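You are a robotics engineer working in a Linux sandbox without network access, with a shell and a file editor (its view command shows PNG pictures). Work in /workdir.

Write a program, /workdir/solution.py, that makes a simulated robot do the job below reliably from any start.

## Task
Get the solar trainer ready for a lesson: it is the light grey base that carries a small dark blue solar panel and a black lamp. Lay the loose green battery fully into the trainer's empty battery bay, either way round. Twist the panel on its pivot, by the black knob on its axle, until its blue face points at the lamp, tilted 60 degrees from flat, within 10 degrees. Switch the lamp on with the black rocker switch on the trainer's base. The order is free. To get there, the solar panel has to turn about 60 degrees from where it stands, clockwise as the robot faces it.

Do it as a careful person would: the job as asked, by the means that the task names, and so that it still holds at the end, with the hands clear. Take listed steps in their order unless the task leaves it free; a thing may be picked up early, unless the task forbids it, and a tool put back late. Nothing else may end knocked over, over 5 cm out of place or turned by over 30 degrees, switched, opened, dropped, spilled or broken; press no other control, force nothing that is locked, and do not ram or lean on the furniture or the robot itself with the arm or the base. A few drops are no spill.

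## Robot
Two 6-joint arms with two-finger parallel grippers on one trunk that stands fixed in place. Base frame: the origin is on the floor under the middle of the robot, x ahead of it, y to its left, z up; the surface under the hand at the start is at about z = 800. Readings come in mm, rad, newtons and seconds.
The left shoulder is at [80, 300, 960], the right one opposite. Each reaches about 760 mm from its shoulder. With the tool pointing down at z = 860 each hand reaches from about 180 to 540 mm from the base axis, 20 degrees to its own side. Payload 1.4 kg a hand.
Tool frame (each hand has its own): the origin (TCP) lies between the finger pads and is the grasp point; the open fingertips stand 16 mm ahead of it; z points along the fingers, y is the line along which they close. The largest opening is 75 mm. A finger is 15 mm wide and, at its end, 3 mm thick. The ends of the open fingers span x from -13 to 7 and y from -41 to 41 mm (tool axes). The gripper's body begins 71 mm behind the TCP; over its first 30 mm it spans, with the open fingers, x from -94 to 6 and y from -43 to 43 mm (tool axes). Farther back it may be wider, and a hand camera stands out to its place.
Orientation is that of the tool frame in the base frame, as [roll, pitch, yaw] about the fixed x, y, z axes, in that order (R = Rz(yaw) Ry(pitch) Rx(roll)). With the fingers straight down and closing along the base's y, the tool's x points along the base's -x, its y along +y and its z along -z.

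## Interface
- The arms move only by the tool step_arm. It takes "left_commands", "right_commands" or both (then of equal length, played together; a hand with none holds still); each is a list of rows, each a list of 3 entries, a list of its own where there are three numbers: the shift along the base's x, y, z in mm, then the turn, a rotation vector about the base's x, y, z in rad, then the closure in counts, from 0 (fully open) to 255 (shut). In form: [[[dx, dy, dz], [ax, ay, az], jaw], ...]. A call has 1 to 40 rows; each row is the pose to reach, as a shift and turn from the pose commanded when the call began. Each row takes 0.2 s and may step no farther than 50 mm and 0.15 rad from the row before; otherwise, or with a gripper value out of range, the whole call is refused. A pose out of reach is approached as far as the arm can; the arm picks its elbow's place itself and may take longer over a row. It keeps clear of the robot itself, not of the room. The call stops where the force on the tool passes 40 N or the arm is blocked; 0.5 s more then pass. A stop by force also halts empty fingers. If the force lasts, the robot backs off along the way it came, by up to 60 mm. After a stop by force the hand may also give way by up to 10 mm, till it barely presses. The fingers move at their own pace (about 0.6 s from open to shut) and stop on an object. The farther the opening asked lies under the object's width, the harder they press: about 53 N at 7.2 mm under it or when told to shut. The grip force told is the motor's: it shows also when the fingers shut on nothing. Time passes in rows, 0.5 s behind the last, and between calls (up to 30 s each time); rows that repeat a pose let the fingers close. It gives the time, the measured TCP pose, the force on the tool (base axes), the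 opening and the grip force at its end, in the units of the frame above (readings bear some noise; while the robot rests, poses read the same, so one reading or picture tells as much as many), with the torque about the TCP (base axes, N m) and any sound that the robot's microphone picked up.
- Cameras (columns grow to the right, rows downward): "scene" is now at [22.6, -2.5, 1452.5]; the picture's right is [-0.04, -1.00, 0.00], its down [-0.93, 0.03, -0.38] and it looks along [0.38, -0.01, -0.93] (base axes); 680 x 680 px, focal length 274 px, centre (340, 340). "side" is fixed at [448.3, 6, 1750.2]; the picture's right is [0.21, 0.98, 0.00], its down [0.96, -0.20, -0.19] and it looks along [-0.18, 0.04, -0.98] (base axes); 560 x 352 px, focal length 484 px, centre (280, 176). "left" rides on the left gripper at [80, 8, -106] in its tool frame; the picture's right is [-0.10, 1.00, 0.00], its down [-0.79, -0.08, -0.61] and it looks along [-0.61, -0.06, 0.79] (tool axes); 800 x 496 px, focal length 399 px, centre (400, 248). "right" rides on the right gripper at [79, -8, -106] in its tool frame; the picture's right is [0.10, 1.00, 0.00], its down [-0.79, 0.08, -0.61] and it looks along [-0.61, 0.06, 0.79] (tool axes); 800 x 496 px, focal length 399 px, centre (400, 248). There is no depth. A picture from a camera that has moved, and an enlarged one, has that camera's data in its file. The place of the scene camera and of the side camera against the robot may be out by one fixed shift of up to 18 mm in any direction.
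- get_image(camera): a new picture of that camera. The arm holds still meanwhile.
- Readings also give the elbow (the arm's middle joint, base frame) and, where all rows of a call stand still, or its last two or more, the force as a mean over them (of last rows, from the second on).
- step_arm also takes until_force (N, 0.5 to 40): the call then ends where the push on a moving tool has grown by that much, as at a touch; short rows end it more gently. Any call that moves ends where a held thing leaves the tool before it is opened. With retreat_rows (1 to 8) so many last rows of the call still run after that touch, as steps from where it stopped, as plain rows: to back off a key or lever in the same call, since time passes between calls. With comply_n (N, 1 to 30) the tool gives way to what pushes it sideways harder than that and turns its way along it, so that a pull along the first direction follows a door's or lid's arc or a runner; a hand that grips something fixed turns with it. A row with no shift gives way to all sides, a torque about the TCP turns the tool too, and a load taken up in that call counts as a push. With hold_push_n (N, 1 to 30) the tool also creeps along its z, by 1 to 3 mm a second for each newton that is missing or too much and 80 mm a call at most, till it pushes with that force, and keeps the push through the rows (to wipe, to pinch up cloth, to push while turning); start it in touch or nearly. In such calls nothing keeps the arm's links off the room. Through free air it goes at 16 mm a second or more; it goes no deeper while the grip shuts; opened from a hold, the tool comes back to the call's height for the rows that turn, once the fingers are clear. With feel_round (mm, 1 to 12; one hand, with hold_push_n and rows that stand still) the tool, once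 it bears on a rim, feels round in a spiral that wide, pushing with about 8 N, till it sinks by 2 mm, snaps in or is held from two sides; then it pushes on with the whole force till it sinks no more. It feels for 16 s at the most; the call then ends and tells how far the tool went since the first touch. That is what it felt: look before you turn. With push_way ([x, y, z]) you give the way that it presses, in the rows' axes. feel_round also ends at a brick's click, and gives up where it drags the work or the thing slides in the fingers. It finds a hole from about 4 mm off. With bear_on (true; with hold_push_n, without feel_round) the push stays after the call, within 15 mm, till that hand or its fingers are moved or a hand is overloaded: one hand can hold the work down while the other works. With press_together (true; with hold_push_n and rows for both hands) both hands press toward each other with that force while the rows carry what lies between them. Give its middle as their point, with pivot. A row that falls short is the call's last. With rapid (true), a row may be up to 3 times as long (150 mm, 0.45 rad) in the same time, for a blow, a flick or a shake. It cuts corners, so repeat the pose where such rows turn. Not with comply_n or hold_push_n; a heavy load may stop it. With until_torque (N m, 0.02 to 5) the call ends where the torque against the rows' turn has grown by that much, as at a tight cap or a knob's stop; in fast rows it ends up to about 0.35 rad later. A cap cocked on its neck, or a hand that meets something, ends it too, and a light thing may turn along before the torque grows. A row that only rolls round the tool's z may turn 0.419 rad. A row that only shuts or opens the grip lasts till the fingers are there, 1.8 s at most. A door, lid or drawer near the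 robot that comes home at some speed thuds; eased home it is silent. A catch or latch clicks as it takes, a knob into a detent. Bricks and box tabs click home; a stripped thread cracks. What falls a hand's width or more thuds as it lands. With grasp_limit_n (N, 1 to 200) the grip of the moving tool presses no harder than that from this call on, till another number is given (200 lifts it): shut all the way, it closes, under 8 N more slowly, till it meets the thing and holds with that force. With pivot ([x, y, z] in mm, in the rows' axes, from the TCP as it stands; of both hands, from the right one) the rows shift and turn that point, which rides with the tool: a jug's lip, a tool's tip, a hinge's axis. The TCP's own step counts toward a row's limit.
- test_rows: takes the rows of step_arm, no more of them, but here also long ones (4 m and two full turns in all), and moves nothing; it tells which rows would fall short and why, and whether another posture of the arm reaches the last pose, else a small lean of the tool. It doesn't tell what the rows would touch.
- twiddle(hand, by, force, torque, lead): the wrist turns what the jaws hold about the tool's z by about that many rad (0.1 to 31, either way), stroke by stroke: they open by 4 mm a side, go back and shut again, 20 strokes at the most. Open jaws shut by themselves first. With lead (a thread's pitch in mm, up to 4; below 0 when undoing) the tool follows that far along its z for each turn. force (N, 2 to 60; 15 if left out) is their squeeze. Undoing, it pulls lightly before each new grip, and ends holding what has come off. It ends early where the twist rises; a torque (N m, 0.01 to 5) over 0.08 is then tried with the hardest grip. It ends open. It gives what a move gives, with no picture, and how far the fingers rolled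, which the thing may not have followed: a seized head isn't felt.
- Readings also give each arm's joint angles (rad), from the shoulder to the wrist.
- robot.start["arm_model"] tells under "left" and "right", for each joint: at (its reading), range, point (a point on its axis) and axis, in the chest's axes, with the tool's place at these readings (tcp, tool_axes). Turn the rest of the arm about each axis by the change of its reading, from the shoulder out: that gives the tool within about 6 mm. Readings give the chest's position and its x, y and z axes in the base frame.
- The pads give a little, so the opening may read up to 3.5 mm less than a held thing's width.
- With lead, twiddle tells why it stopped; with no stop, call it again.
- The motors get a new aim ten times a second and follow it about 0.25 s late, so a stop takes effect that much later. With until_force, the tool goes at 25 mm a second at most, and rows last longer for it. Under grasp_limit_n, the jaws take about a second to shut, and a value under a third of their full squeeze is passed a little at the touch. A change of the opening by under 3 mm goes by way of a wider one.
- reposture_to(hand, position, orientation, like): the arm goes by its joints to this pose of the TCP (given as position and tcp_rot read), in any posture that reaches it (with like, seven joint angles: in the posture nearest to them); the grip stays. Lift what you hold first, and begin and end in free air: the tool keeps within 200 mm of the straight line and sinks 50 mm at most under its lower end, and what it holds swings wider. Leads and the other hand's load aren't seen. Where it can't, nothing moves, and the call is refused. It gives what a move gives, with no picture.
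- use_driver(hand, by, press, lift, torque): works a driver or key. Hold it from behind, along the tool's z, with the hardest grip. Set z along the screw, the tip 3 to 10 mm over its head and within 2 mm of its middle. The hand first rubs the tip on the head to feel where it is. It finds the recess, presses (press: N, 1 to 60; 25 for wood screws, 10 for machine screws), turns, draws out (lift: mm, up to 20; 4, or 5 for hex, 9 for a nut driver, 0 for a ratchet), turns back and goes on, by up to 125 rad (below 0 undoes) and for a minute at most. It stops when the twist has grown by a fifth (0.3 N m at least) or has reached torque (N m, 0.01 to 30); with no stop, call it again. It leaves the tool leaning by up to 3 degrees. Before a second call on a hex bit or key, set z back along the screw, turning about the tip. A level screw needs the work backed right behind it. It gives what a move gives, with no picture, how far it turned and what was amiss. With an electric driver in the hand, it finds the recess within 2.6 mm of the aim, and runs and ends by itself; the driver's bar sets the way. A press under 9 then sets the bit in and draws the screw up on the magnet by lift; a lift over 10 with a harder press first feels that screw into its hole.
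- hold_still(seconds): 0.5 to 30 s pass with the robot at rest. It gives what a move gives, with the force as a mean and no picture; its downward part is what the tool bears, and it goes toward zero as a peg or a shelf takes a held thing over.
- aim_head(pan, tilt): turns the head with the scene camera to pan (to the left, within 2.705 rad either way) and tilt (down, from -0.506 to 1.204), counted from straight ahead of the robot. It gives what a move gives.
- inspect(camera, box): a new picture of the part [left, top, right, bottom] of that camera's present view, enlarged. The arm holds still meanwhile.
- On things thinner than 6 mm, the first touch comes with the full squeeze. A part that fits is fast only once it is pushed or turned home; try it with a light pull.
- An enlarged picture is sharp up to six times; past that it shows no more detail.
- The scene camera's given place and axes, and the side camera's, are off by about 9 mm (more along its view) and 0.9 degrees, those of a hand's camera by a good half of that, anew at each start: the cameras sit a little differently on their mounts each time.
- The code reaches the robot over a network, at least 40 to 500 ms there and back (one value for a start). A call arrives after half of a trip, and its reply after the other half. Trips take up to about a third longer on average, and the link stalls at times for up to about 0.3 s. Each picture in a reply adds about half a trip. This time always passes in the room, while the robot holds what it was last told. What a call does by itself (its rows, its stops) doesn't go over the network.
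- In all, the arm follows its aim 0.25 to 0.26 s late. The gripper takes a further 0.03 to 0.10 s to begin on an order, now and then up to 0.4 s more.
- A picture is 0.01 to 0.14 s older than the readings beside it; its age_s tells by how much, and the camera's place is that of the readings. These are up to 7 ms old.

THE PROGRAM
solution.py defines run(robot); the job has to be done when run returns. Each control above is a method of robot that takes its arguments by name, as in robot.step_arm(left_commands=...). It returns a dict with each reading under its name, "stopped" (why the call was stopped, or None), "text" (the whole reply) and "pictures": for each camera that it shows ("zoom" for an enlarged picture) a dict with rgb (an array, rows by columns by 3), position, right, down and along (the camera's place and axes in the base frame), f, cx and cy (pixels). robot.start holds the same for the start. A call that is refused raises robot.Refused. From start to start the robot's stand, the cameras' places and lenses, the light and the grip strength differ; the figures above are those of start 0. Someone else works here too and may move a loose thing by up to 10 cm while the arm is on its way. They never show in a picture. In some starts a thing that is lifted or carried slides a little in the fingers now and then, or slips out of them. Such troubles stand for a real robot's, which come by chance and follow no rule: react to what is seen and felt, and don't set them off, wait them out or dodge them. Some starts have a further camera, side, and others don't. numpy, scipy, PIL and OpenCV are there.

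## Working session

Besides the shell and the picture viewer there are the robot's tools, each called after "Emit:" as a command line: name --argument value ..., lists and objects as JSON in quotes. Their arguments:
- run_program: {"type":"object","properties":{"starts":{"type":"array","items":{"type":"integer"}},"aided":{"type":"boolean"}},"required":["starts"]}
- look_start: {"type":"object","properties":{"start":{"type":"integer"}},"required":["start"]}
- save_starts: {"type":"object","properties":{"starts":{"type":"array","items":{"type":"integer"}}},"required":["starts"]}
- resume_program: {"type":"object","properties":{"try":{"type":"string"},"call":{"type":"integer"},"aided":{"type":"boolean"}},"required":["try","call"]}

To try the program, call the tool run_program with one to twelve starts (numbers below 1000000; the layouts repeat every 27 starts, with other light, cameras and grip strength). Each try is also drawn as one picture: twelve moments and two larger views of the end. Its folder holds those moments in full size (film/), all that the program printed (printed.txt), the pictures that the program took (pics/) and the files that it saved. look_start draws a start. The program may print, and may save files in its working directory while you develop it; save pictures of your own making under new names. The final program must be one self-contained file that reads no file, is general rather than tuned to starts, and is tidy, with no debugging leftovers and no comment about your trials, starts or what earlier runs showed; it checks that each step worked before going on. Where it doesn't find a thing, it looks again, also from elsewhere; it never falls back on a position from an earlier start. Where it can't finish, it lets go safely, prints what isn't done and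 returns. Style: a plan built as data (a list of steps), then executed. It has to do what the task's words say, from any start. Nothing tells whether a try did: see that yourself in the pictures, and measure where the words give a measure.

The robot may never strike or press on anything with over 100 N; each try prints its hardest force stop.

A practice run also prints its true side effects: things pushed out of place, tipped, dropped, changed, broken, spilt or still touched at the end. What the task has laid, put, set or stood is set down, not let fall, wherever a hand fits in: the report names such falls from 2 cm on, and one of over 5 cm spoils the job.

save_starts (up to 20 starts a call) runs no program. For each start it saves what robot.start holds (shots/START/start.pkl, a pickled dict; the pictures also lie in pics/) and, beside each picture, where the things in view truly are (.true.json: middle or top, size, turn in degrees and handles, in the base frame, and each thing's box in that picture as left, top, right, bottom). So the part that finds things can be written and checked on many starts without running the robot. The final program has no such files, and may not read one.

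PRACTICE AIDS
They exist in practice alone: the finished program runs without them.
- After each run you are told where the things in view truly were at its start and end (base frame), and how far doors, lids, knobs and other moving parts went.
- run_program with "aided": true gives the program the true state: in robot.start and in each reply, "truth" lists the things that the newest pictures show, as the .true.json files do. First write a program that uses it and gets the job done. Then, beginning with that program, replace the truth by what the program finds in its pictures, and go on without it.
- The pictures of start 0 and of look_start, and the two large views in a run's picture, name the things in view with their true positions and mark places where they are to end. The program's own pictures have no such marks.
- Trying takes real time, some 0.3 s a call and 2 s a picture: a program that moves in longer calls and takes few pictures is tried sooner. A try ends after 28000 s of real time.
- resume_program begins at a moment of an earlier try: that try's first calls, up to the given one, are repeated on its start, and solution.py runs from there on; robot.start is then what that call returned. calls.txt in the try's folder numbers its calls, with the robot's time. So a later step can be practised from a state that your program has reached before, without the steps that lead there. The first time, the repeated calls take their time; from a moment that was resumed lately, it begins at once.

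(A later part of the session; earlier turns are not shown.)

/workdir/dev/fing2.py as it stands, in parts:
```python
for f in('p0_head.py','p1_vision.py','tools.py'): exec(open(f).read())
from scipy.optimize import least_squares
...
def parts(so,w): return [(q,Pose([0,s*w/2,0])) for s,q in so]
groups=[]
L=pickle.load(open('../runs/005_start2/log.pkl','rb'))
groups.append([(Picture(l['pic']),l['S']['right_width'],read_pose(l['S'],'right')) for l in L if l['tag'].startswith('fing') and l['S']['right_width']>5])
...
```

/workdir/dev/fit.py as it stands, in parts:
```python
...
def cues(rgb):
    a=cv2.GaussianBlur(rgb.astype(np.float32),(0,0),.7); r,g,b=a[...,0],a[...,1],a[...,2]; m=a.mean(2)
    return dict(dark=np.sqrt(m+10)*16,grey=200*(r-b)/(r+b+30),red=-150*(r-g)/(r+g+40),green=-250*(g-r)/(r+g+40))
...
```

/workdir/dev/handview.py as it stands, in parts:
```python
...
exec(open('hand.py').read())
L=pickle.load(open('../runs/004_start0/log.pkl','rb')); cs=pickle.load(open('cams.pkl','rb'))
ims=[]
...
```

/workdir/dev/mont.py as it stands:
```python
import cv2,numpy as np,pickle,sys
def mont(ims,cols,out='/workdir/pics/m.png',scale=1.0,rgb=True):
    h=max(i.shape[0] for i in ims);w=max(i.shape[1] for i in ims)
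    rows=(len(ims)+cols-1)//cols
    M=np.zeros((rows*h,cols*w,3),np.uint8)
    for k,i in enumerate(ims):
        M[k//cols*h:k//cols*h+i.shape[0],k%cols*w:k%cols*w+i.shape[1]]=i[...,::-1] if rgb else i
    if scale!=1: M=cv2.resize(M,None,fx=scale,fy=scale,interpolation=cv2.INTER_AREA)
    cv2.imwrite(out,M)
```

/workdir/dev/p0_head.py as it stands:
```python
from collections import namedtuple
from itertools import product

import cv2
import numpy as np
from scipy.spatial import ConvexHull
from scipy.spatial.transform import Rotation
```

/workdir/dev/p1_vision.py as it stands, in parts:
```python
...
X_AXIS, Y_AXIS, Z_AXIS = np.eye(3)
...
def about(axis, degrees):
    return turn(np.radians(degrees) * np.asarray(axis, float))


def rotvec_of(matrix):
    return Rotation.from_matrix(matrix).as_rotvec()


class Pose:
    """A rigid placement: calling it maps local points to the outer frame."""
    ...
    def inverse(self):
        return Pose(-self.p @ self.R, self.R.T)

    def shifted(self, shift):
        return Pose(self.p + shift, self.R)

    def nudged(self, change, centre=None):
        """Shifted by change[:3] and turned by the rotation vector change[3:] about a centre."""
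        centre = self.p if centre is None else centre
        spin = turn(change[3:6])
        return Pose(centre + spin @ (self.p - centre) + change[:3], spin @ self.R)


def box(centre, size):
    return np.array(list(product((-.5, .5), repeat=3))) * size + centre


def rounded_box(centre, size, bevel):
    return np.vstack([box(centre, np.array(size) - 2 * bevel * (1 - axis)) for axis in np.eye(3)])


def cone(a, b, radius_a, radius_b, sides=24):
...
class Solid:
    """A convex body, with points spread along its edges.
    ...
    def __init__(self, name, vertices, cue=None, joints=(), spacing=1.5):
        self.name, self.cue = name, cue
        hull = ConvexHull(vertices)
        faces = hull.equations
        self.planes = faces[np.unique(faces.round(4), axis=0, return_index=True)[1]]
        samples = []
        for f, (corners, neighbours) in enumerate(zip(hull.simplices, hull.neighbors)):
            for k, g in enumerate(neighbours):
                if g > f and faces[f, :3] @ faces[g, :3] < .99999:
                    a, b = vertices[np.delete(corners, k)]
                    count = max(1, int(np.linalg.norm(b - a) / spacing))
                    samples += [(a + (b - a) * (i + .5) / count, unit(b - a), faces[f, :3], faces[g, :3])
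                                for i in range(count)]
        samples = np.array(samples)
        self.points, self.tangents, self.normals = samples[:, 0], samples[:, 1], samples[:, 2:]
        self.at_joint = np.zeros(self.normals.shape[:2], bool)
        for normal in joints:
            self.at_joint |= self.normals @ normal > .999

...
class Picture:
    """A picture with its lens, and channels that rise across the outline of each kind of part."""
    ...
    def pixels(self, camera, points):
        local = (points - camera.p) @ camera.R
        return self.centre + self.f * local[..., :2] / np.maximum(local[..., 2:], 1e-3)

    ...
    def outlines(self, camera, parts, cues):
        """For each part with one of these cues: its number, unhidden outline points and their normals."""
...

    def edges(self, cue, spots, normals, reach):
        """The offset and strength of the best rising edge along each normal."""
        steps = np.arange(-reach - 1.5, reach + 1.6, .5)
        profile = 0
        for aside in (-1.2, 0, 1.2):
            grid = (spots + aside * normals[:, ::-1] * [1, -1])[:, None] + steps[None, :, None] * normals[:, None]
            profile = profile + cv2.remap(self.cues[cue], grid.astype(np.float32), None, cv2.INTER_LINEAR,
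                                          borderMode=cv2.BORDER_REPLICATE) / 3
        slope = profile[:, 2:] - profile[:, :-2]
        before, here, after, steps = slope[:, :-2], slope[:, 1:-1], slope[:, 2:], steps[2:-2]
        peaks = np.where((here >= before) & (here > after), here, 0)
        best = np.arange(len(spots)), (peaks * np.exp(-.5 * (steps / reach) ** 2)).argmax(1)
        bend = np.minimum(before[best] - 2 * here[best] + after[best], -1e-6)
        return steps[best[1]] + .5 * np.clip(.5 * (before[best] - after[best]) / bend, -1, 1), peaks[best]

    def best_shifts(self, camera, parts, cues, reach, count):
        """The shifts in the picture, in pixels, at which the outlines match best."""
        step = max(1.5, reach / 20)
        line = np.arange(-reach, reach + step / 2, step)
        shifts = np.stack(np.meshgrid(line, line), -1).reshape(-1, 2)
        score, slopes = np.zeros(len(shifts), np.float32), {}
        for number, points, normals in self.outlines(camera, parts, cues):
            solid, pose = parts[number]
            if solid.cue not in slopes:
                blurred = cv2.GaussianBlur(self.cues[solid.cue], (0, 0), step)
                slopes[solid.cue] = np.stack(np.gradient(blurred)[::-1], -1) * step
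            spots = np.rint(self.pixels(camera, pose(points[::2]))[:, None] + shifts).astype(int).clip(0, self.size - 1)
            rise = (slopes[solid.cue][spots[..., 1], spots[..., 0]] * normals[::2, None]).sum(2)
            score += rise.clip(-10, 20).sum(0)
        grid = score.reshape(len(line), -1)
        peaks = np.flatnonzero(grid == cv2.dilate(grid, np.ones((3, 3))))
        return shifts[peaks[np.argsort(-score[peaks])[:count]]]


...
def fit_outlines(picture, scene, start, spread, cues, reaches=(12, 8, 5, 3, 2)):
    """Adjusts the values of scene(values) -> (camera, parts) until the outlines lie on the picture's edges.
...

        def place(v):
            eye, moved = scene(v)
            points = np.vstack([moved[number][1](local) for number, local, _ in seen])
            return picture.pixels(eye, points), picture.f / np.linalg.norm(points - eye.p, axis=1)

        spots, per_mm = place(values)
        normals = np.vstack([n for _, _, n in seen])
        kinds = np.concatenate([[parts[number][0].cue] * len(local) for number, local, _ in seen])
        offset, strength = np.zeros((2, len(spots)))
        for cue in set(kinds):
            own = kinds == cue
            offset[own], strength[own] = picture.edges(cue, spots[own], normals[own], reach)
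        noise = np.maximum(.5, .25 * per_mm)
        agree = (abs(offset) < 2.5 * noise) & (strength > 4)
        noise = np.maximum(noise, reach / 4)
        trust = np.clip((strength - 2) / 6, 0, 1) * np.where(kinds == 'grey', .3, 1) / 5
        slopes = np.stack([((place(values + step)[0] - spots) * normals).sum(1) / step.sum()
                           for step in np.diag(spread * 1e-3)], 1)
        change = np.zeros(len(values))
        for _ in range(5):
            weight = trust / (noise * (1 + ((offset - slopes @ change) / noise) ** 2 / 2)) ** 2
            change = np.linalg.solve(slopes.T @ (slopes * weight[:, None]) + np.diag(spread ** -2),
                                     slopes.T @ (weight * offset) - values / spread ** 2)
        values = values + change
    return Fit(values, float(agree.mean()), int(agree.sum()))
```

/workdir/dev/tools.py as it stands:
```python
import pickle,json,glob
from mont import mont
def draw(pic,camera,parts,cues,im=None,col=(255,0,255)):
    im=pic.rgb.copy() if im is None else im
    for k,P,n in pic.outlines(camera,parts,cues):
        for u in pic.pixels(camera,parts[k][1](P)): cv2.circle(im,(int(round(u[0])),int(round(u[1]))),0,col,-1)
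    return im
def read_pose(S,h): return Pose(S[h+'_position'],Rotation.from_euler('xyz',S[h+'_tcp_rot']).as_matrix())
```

View /workdir/pics/m.png

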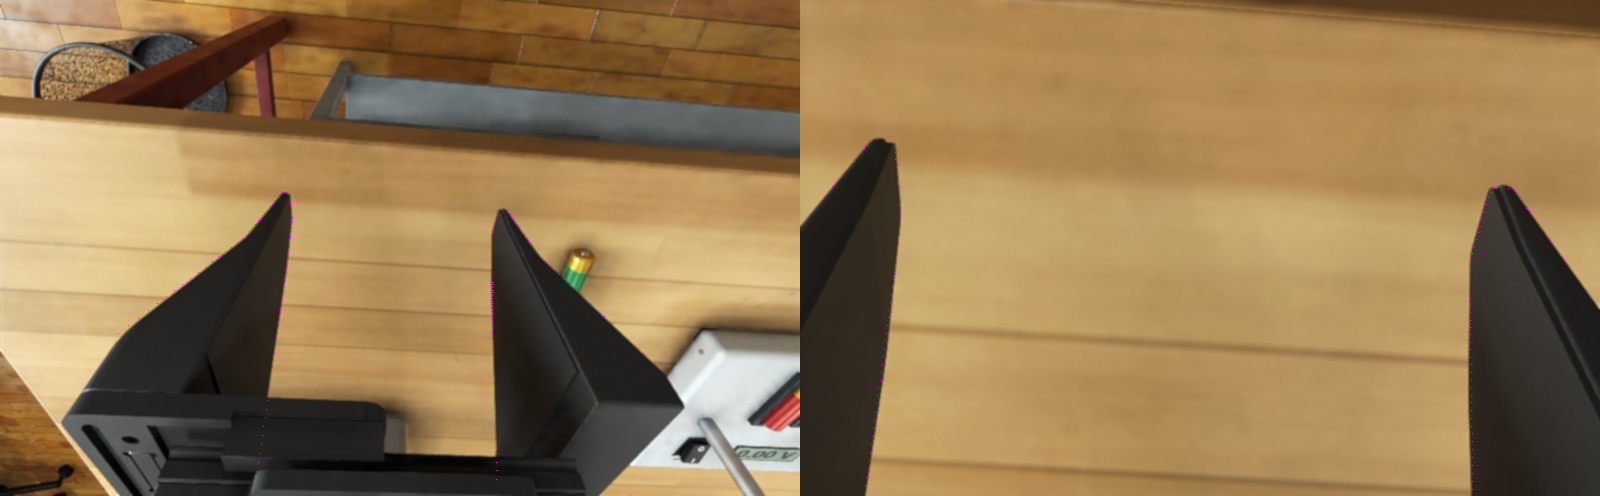

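```bash
cd /workdir/dev && cat > ba3.py <<'E'
for f in('p0_head.py','p1_vision.py','tools.py'): exec(open(f).read())
import sys
RESTS_ON={k:('base',) for k in('bay','full bay','display','switch','knob','shade')}; RESTS_ON['face']=('frame','base')
G=dict(bev=3,bx=62,by=24,bh=35,dx=45.3,dy=-41,dsx=22.3,dsy=64.6,sx=39,sy=-110,ssx=30.8,ssy=21,rsx=25,rsy=14.7,rh=38,bux=90,buy=82,buz=85.1,k0=43,k1=60,kr=11.6,
  lay=-135.9,laz=180.5,lby=-86.9,lbz=151,lra=13.7,lrb=29.9,Bx=160,By=300,px=0,py=-122,pr=6)
def verts(g):
    g=type('g',(),g)
    return [('base',rounded_box([0,0,15],[g.Bx,g.By,30],g.bev),'grey',4),
    ('bay',rounded_box([-35,-43,(30+g.bh)/2],[g.bx,g.by,g.bh-30],.6),'dark',1.5),
    ('full bay',rounded_box([-35,-77,(30+g.bh)/2],[g.bx,g.by,g.bh-30],.6),'dark',1.5),
    ('red',cone([-62,-77,37],[-8,-77,37],8,8,12),None,10),
    ('display',box([g.dx,g.dy,30.2],[g.dsx,g.dsy,.4]),'dark',2),
    ('switch',box([g.sx,g.sy,30.2],[g.ssx,g.ssy,.4]),'dark',2),
    ('rocker',box([0,0,(g.rh-37)/2],[g.rsx,g.rsy,g.rh-31])@about(Y_AXIS,-7).T+[g.sx,g.sy,34],'dark',2),
    ('frame',box([-15,60,82],[98,90,5]),None,10),
    ('face',box([-15,60,g.buz-.1],[g.bux,g.buy,.2]),'face',2),
    ('post',box([-67,60,59],[4,12,58]),None,10),('post',box([37,60,59],[4,12,58]),None,10),
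    ('knob',cone([g.k0,60,82],[g.k1,60,82],g.kr,g.kr),'dark',1.5),
    ('pole',cone([g.px,g.py,30],[g.px,g.py,160],g.pr,g.pr,8),None,10),
    ('shade',cone([0,g.lay,g.laz],[0,g.lby,g.lbz],g.lra,g.lrb),'dark',4)]
def model(g): return [(Solid(n,V,c,spacing=s),Pose()) for n,V,c,s in verts(g)]
def hand(w,T):
    out=[]
    for s in(1,-1):
        sec=lambda z,x0,x1,t:[[x,s*y,z] for x in(x0,x1) for y in(-2,t)]
        out.append((Solid('f',np.array(sec(18,-9,8,5)+sec(-13,-30,9,9)+sec(-58,-80,9,28)),spacing=50),T@Pose([0,s*w/2,0])))
    out.append((Solid('f',box([-40,0,-80],[96,130,50]),spacing=50),T))
    return out
CUES=('dark','grey','face')
views=[]
for run,O in(('004_start0',[450,130,800]),('005_start2',[500,130,800])):
    for l in pickle.load(open(f'../runs/{run}/log.pkl','rb')):
        if l['tag'] not in('trainer','view','shut','bay','bayfull'): continue
        pic=Picture(l['pic']);nom=pic.told.shifted(-np.array(O))
        h=None if l['tag']=='trainer' else 'left' if l['tag'].startswith('bay') else l['cam']
        views.append([pic,nom,h and (l['S'][h+'_width'],pic.told.inverse()@read_pose(l['S'],h)),l['tag']])
spread=np.array([15,15,15,.05,.05,.05]); m=model(G); cams=[]
def allparts(m,cam,hd): return m+(hand(hd[0],cam@hd[1]) if hd else [])
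for i,(pic,nom,hd,tag) in enumerate(views):
    if tag=='bay': nom=cams[-1]; views[i][1]=nom
    H=hand(*hd) if hd else []
    def scene(v):
        c=nom.nudged(v); return c,m+[(s,c@p) for s,p in H]
    fits=[]
    for a in((0,) if tag in('bay','trainer') else(-.04,0,.04)):
        v0=np.r_[0,0,0,nom.R[:,2]*a]; c,P=scene(v0)
        for sh in pic.best_shifts(c,P,CUES,60 if tag!='bay' else 6,3):
            fits.append(fit_outlines(pic,scene,v0+np.r_[0,0,0,nom.R@[sh[1],-sh[0],0]/pic.f],spread,CUES))
    f=max(fits,key=lambda f:f.count); cams.append(nom.nudged(f.values))
keys=list(G); g0=np.array([G[k] for k in keys],float); nk=len(keys)
for reach in(8,5,3,3,2,2,2):
    m=model(G); x=np.array([G[k] for k in keys],float); H=np.zeros((nk+6*len(views),)*2); b=np.zeros(len(H))
    V0=[v[1] for v in verts(G)]; dV=[[(v[1]-v0)*100 for v,v0 in zip(verts({**G,k:G[k]+.01}),V0)] for k in keys]
    for gi,((pic,nom,hd,tag),cam) in enumerate(zip(views,cams)):
        P=allparts(m,cam,hd)
        for k,X,nr in pic.outlines(cam,P,CUES):
            V=V0[k]; I,Jx=np.triu_indices(len(V),1); E=V[Jx]-V[I]; t=((X[:,None]-V[I])*E).sum(2)/(E*E).sum(1); e=np.linalg.norm(V[I]+t.clip(0,1)[...,None]*E-X[:,None],axis=2).argmin(1); t=t[np.arange(len(e)),e][:,None]
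            u=pic.pixels(cam,X); pm=pic.f/np.linalg.norm(X-cam.p,axis=1); off,st=pic.edges(P[k][0].cue,u,nr,reach*max(1,pm.mean()/3)); J=np.zeros((len(u),nk+6))
            for j in range(nk): J[:,j]=((pic.pixels(cam,X+.01*(dV[j][k][I[e]]*(1-t)+dV[j][k][Jx[e]]*t))-u)*nr).sum(1)*100
            for j in range(6): J[:,nk+j]=((pic.pixels(cam.nudged(np.eye(6)[j]*1e-5),X)-u)*nr).sum(1)*1e5
            s=np.maximum(max(.5,reach/4),.2*pm); W=(st>4)/s**2/(1+(off/s)**2/2)**2/5*(.3 if P[k][0].cue=='grey' else 1)
            ix=np.r_[:nk,nk+6*gi:nk+6*gi+6]; H[np.ix_(ix,ix)]+=J.T@(J*W[:,None]); b[ix]+=J.T@(W*off)
    pr=np.r_[np.full(nk,1/2.**2),np.tile(spread**-2.,len(views))]
    d=np.linalg.solve(H+np.diag(pr),b-pr*np.r_[x-g0,np.zeros(6*len(views))]); G=dict(zip(keys,x+d[:nk])); cams=[c.nudged(v) for c,v in zip(cams,d[nk:].reshape(-1,6))]
print({k:round(float(v),1) for k,v in G.items()})
m=model(G); ims=[]
for (pic,nom,hd,tag),cam in zip(views,cams):
    f=fit_outlines(pic,lambda v:(cam.nudged(v),allparts(m,cam,hd)),np.zeros(6),spread,CUES,(2,))
    print(tag,round(f.share,2),(cam.p-nom.p).round(1),np.degrees(rotvec_of(cam.R@nom.R.T)).round(1))
    if tag=='bay':
        P=allparts(m,cam,hd); im=draw(pic,cam,P,CUES)
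        red=[(Solid('c',cone([-60,-77,37],[-10,-77,37],7,7),'x'),Pose()),(Solid('c',box([-35,-43,34.9],[54,18,.2]),'x'),Pose()),(Solid('c',cone([0,-122,30],[0,-122,160],6,6),'x'),Pose())]
        ims.append(draw(pic,cam,red,('x',),im,(0,255,255)))
mont([cv2.resize(i[100:450,150:600],None,fx=1.8,fy=1.8,interpolation=cv2.INTER_NEAREST) for i in ims[:2]],2)
E
time python3 ba3.py
```

```text
{'bev': 3.1, 'bx': 62.4, 'by': 24.2, 'bh': 35.2, 'dx': 45.5, 'dy': -40.8, 'dsx': 22.6, 'dsy': 64.7, 'sx': 39.3, 'sy': -111.3, 'ssx': 30.8, 'ssy': 21.1, 'rsx': 25.2, 'rsy': 14.7, 'rh': 36.5, 'bux': 90.2, 'buy': 82.1, 'buz': 85.2, 'k0': 43.1, 'k1': 59.8, 'kr': 11.6, 'lay': -136.2, 'laz': 180.7, 'lby': -87.1, 'lbz': 151.1, 'lra': 13.7, 'lrb': 29.9, 'Bx': 161.2, 'By': 301.1, 'px': 0.0, 'py': -122.0, 'pr': 6.0}
trainer 0.77 [-6.6  1.7  1.8] [-0.2  0.6  0.3]
trainer 0.89 [-1.3  2.9  9.5] [-0.1  0.1 -0.2]
view 0.77 [ 7.1 -8.5  0.7] [-3.5  0.9 -0.5]
view 0.74 [ 4.3 -3.3  1.6] [-2.3  3.  -1. ]
view 0.89 [ 4.2  0.7 -4.1] [-2.1  3.3 -1.3]
shut 0.87 [ 3.7 -0.7 -2.5] [-2.1  3.2 -1.3]
view 0.71 [ 1.5  8.  -1.6] [-0.6  2.   0.7]
view 0.67 [ 0.2  1.7 -1.5] [0.4 2.3 1.6]
view 0.93 [ 1.7 -0.9 -2.4] [-0.9  1.9  0.9]
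view 0.97 [ 1.6 -2.5 -0.9] [-0.7  1.9  1.1]
bayfull 0.67 [-5.2  2.9  5.7] [ 2.7  1.7 -0.3]
bay 0.63 [ 0.9  3.2 -3.3] [-0.2 -0.4 -0.5]
bayfull 0.69 [-4.8  3.4  4.3] [ 2.7  1.7 -0.8]
bay 0.87 [-3.1  4.7 11.9] [-0.5  1.8 -0.5]
bayfull 0.67 [-2.1  5.8 -3.4] [ 3.4  1.2 -0.3]
bay 0.81 [-2.   2.2  1.8] [-0.7  0.4 -0.3]
real	0m10.150s
user	0m10.141s
sys	0m0.161s
```

View /workdir/pics/m.png

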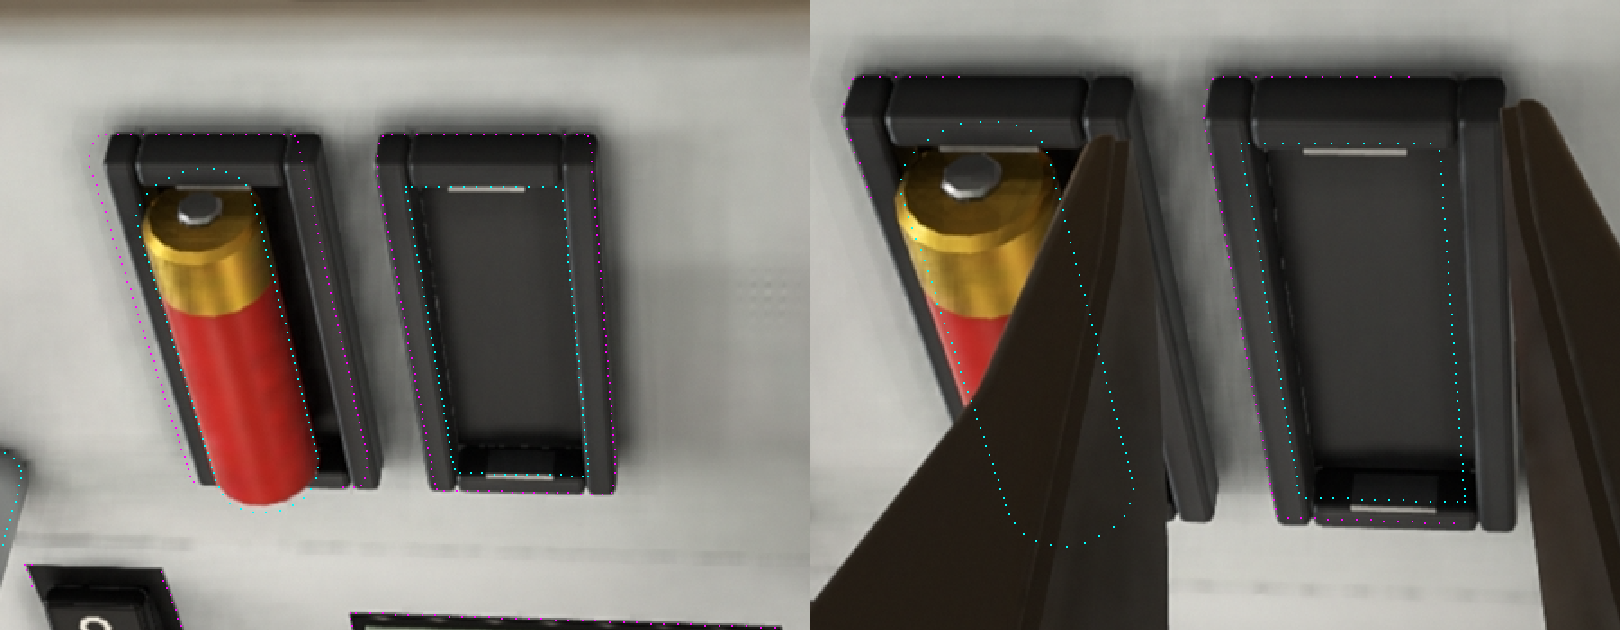

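```bash
cd /workdir/dev && sed -i "s/rounded_box(\[-35,-77,/rounded_box([-35,g.fy,/; s/^G=dict(bev=3,/G=dict(fy=-75,bev=3,/" ba3.py && python3 ba3.py
```

```text
{'fy': -75.2, 'bev': 3.1, 'bx': 61.9, 'by': 24.6, 'bh': 35.5, 'dx': 45.4, 'dy': -40.4, 'dsx': 22.5, 'dsy': 64.6, 'sx': 39.2, 'sy': -110.6, 'ssx': 30.7, 'ssy': 21.0, 'rsx': 24.7, 'rsy': 14.4, 'rh': 36.7, 'bux': 89.9, 'buy': 81.8, 'buz': 85.2, 'k0': 42.9, 'k1': 59.5, 'kr': 11.5, 'lay': -135.5, 'laz': 180.2, 'lby': -86.4, 'lbz': 150.8, 'lra': 13.6, 'lrb': 29.8, 'Bx': 160.8, 'By': 300.6, 'px': 0.0, 'py': -122.0, 'pr': 6.0}
trainer 0.79 [-5.2  2.6 -0.4] [-0.2  0.6  0.3]
trainer 0.95 [-1.2  4.5  6.5] [-0.2  0.1 -0.2]
view 0.79 [ 6.6 -4.5  3.3] [-4.   1.1 -0.9]
view 0.73 [ 4.2 -0.9  1.3] [-2.3  3.  -1.1]
view 0.89 [ 4.4  1.9 -4.5] [-2.   3.3 -1.3]
shut 0.88 [ 4.2  1.  -2.7] [-2.1  3.3 -1.3]
view 0.79 [ 1.8  4.5 -3.3] [0.1 1.6 1.1]
view 0.79 [ 2.2  3.8 -4.6] [0.3 1.9 1. ]
view 0.93 [ 2.  -1.3 -2.9] [-0.9  1.9  0.9]
view 0.97 [ 1.6 -3.  -1.3] [-0.7  1.9  1.1]
bayfull 0.84 [-4.   4.2  3.8] [ 2.7  1.6 -0.5]
bay 0.69 [ -0.8 -10.2   2.3] [1.  0.2 1.4]
bayfull 0.75 [-4.5  2.3  4.1] [ 2.9  1.7 -0.6]
bay 0.97 [-0.1 -0.2  0.7] [-0.   0.1  0.1]
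bayfull 0.82 [-5.5  6.4 -1. ] [ 3.   1.6 -0.3]
bay 0.67 [-0.5 -5.6  1.1] [0.2 0.2 1.2]
```

View /workdir/pics/m.png

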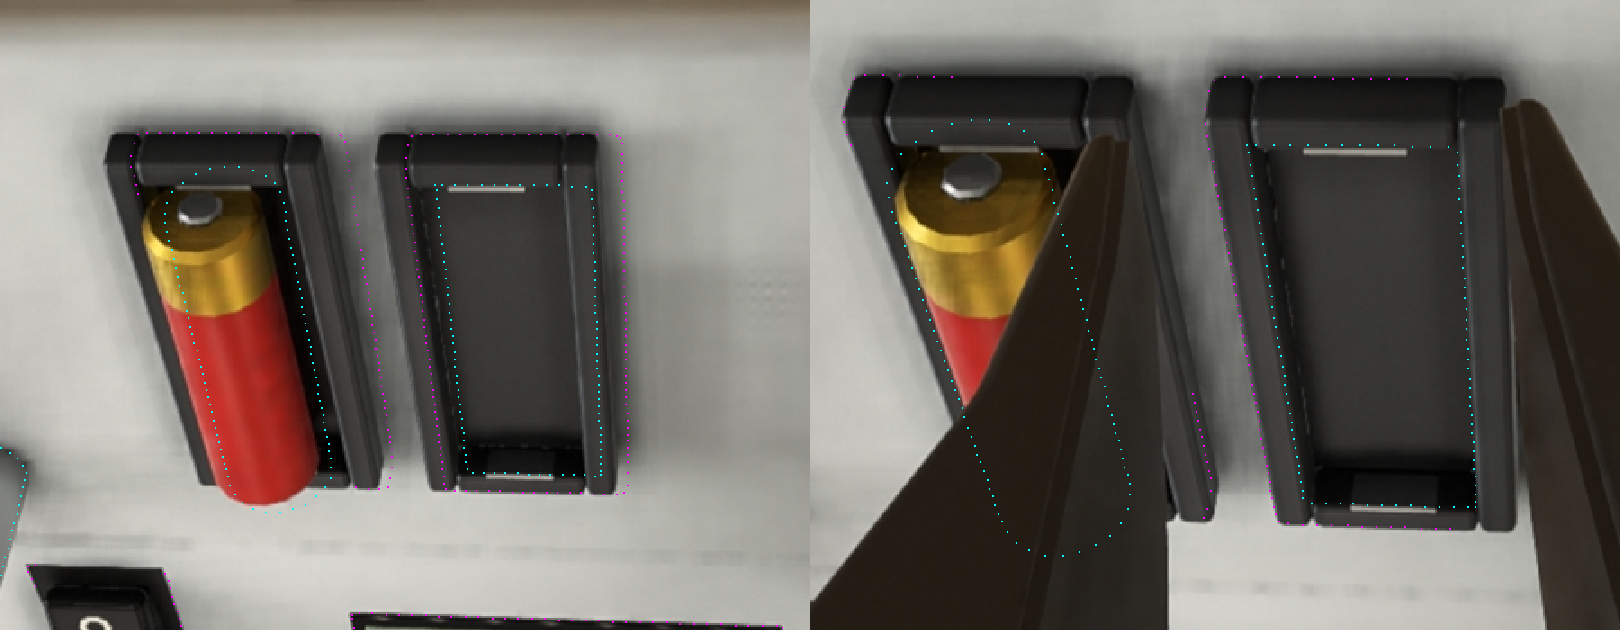

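```bash
cd /workdir/dev && python3 - <<'E'
s=open('p1_vision.py').read()
a=s.index('    def edges(');b=s.index('    def best_shifts')
s=s[:a]+'''    def edges(self, cue, spots, normals, reach, width):
        """The offset and contrast of the best rising edge along each normal; lines thinner than width don't count."""
        half = int(round(2 * max(width, 2)))
        steps = np.arange(-2 * int(reach) - half, 2 * int(reach) + half + 1) / 2
        profile = 0
        for aside in (-1.2, 0, 1.2):
            grid = (spots + aside * normals[:, ::-1] * [1, -1])[:, None] + steps[None, :, None] * normals[:, None]
            profile = profile + cv2.remap(self.cues[cue], grid.astype(np.float32), None, cv2.INTER_LINEAR,
                                          borderMode=cv2.BORDER_REPLICATE) / 3
        inner = np.arange(half, len(steps) - half)
        before, here, after = (profile[:, inner + k + 1] - profile[:, inner + k - 1] for k in (-1, 0, 1))
        contrast = np.minimum(profile[:, inner + half] - profile[:, inner - half], 6 * here)
        contrast = np.where((here >= before) & (here > after), contrast, 0)
        best = np.arange(len(spots)), (contrast * np.exp(-.5 * (steps[inner] / reach) ** 2)).argmax(1)
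        bend = np.minimum(before[best] - 2 * here[best] + after[best], -1e-6)
        return steps[inner][best[1]] + np.clip(.25 * (before[best] - after[best]) / bend, -.5, .5), contrast[best]

'''+s[b:]
s=s.replace('''        kinds = np.concatenate([[parts[number][0].cue] * len(local) for number, local, _ in seen])
        offset, strength = np.zeros((2, len(spots)))
        for cue in set(kinds):
            own = kinds == cue
            offset[own], strength[own] = picture.edges(cue, spots[own], normals[own], reach)
        noise = np.maximum(.5, .25 * per_mm)
        agree = (abs(offset) < 2.5 * noise) & (strength > 4)
        noise = np.maximum(noise, reach / 4)
        trust = np.clip((strength - 2) / 6, 0, 1) * np.where(kinds == 'grey', .3, 1) / 5
''','''        owner = np.concatenate([[number] * len(local) for number, local, _ in seen])
        offset, contrast, trust = np.zeros((3, len(spots)))
        reach *= max(1, np.median(per_mm) / 3)
        for number, _, _ in seen:
            own, cue = owner == number, parts[number][0].cue
            offset[own], contrast[own] = picture.edges(cue, spots[own], normals[own], reach, per_mm[own].mean())
            trust[own] = np.clip((contrast[own] - 10) / 20, 0, 1) * (.06 if cue == 'grey' else .2)
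        noise = np.maximum(.5, .25 * per_mm)
        agree = (abs(offset) < 2.5 * noise) & (contrast > 15)
        noise = np.maximum(noise, reach / 4)
''')
open('p1_vision.py','w').write(s)
s=open('ba3.py').read()
s=s.replace("reach*max(1,pm.mean()/3))","reach*max(1,pm.mean()/3),pm.mean())").replace("(st>4)","(st>15)").replace("bx=62,by=24,bh=35,dx=45.3,dy=-41","bx=62,by=25,bh=35.5,dx=45.3,dy=-40")
s=s.replace("cams.append(nom.nudged(f.values))","cams.append(nom.nudged(f.values)); print(tag,sorted([g.count for g in fits])[::-1],f.values[:3].round(1))")
open('ba3.py','w').write(s)
E
python3 ba3.py
```

```text
trainer [673, 276, 260] [-4.1 -0.2 -1.3]
trainer [662, 321, 313] [-1.  -2.2  5.2]
view [306, 306, 305, 166, 164, 161, 153, 151, 118] [ 6.9 -4.7  1.8]
view [403, 402, 401, 187, 163, 133, 133, 128, 117] [ 4.2 -0.8  1.2]
view [238, 238, 237, 237, 212, 100, 71, 36, 34] [ 4.9  2.9 -3.9]
shut [306, 306, 306, 131, 128, 70, 44, 43, 42] [ 4.7  1.3 -2.2]
view [417, 417, 417, 291, 278, 277, 254, 196, 193] [ 1.5  3.8 -3.6]
view [351, 351, 256, 251, 210, 205, 190, 165, 163] [ 2.   3.6 -4.7]
view [297, 296, 296, 196, 168, 90, 80, 65, 33] [ 2.4 -1.1 -2.8]
view [201, 201, 201, 152, 128, 104, 96, 83, 52] [ 2.3 -2.3 -1.4]
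bayfull [405, 404, 403, 201, 188, 161, 154, 149, 144] [-4.   2.8  3.4]
bay [272] [0.6 0.5 0. ]
bayfull [213, 166, 163, 104, 83, 76, 75, 71, 42] [-4.5  1.2  3.8]
bay [115] [0.2 2.6 0.4]
bayfull [336, 336, 335, 177, 145, 142, 130, 121, 114] [-5.6  5.9 -1.1]
bay [200, 199] [1.2 0.7 0.4]
{'fy': -75.0, 'bev': 3.5, 'bx': 61.7, 'by': 25.1, 'bh': 35.4, 'dx': 45.1, 'dy': -40.0, 'dsx': 22.5, 'dsy': 64.4, 'sx': 38.9, 'sy': -110.0, 'ssx': 30.6, 'ssy': 21.0, 'rsx': 24.8, 'rsy': 14.5, 'rh': 36.5, 'bux': 89.6, 'buy': 81.6, 'buz': 85.1, 'k0': 42.7, 'k1': 59.2, 'kr': 11.5, 'lay': -135.1, 'laz': 179.6, 'lby': -86.2, 'lbz': 150.3, 'lra': 13.6, 'lrb': 29.7, 'Bx': 160.7, 'By': 300.7, 'px': 0.0, 'py': -122.0, 'pr': 6.0}
trainer 0.88 [-3.7  2.  -2.4] [-0.1  0.6  0.3]
trainer 0.95 [-0.2  3.5  3.7] [-0.1  0.2 -0.2]
view 0.74 [ 7.7 -5.   1.1] [-3.8  1.  -0.7]
view 0.67 [ 4.9 -0.3  0.2] [-2.2  3.  -1. ]
view 0.85 [ 4.8  2.7 -5. ] [-2.   3.4 -1.2]
shut 0.84 [ 4.6  1.6 -3.2] [-2.1  3.3 -1.3]
view 0.8 [ 2.2  4.2 -3.5] [0.1 1.7 1.1]
view 0.79 [ 2.6  3.7 -4.7] [0.4 2.  1.1]
view 0.93 [ 1.8 -1.7 -3.1] [-0.8  1.9  0.9]
view 0.98 [ 1.5 -3.3 -1.3] [-0.6  2.   1.2]
bayfull 0.85 [-3.6  3.2  3.8] [ 2.8  1.6 -0.4]
bay 0.85 [ 1.1  0.7 -0. ] [-0.2  0.1 -0.1]
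bayfull 0.74 [-4.1  1.   3.9] [ 3.   1.7 -0.4]
bay 0.98 [0.8 2.9 0.2] [-0.6  0.1 -0.5]
bayfull 0.82 [-5.5  6.  -0.8] [ 3.   1.6 -0.2]
bay 0.65 [1.4 0.8 0.7] [-0.   0.3 -0.2]
```

View /workdir/pics/m.png

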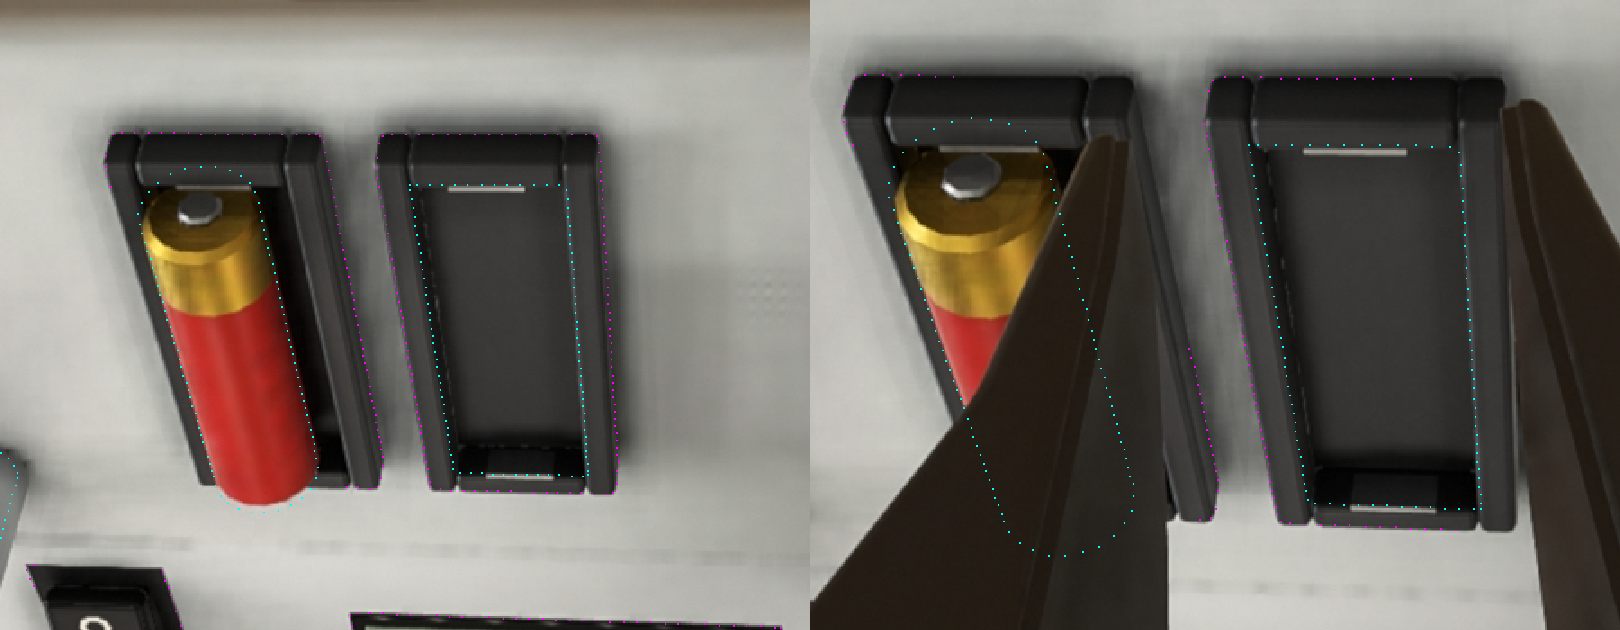

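```bash
cd /workdir/dev
cat > cellfit.py <<'E'
src=open('ba3.py').read().replace("print(tag,sorted","0 and print(tag,sorted").split("print({k:round")[0]
exec(src)
m=model(G)
from scipy.optimize import least_squares
# red cell: ends of the coloured part, with the camera fixed by the trainer
for (pic,nom,hd,tag),cam in zip(views,cams):
    if tag not in('bay','bayfull'): continue
    pic.cues['green']=-pic.cues['green']*.7
    out=[]
    for name,x in(('ring',-47.5),('end',-10.5)):
        V=cone([x,-77,37],[x+20,-77,37],7,7) if name=='ring' else cone([x-20,-77,37],[x,-77,37],7,7)
        s=Solid('red',V,'green',joints=[-X_AXIS]); keep=abs(s.points[:,0]-x)<.01
        for a in('points','tangents','normals','at_joint'): setattr(s,a,getattr(s,a)[keep])
        H=hand(hd[0],cam@hd[1])
        f=fit_outlines(pic,lambda v:(cam,[(s,Pose([v[0],0,0]))]+H),[0],[3],('green',),(5,3,2)); out.append((name,round(x+35+f.values[0],1),f.count))
    print(tag,out)
# steps
L=pickle.load(open('../runs/005_start2/log.pkl','rb')); O=np.array([500,130,800]); v=None
for l in L:
    if l['tag']!='step': continue
    pic=Picture(l['pic']);nom=pic.told.shifted(-O); T=pic.told.inverse()@read_pose(l['S'],'left'); H=hand(l['S']['left_width'],T)
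    def scene(v):
        c=nom.nudged(v); return c,m+[(s,c@p) for s,p in H]
    f=fit_outlines(pic,scene,np.r_[-4,2,4,.05,.03,0] if v is None else v,spread,CUES); v=f.values
    tip=(nom.nudged(v)@T)([0,0,16]); rd=read_pose(l['S'],'left')([0,0,16])-O
    print(round(f.share,2),f.count,rd.round(1),(tip-rd).round(1),np.degrees(v[3:]).round(1))
E
python3 cellfit.py
```

```text
bayfull [('ring', np.float64(-13.6), 9), ('end', np.float64(22.2), 11)]
bay [('ring', np.float64(-13.7), 9), ('end', np.float64(23.3), 12)]
bayfull [('ring', np.float64(-12.5), 0), ('end', np.float64(24.5), 0)]
bay [('ring', np.float64(-12.5), 0), ('end', np.float64(24.5), 0)]
bayfull [('ring', np.float64(-13.4), 7), ('end', np.float64(21.6), 12)]
bay [('ring', np.float64(-13.2), 9), ('end', np.float64(23.2), 11)]
0.77 244 [-103.6  -48.9   78.7] [-7.6  5.9 -2.7] [ 3.   1.6 -0.5]
0.78 258 [-101.6  -48.2   78.7] [-7.4  5.8 -2.7] [ 3.   1.6 -0.4]
0.78 259 [-99.7 -48.7  78.5] [-7.5  5.8 -2.8] [ 3.   1.6 -0.4]
0.78 261 [-98.1 -48.3  78.6] [-7.5  5.7 -2.6] [ 3.   1.6 -0.4]
0.79 262 [-95.5 -49.   78.8] [-7.4  5.7 -2.6] [ 3.   1.6 -0.4]
0.79 263 [-95.5 -49.   79. ] [-7.5  5.7 -2.6] [ 3.   1.6 -0.4]
0.8 265 [-95.7 -49.2  79.1] [-7.3  6.  -2.8] [ 3.   1.7 -0.4]
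0.79 263 [-97.8 -48.8  77.1] [-6.9  6.4 -3.1] [ 3.   1.7 -0.3]
0.77 244 [-101.2  -48.2   74.5] [-6.5  7.  -3. ] [ 3.   1.7 -0.3]
0.78 249 [-103.6  -47.3   74.8] [-6.1  7.8 -2.9] [ 3.   1.7 -0.2]
0.77 244 [-105.8  -46.6   75. ] [-6.   7.6 -3.2] [ 3.   1.7 -0.3]
0.75 233 [-107.9  -47.    75.3] [-6.1  7.9 -3.3] [ 3.   1.6 -0.3]
0.76 237 [-107.7  -46.7   75.2] [-6.2  7.6 -3.2] [ 3.   1.6 -0.3]
0.76 234 [-107.7  -46.3   74.9] [-6.4  7.2 -3.1] [ 3.   1.6 -0.4]
```

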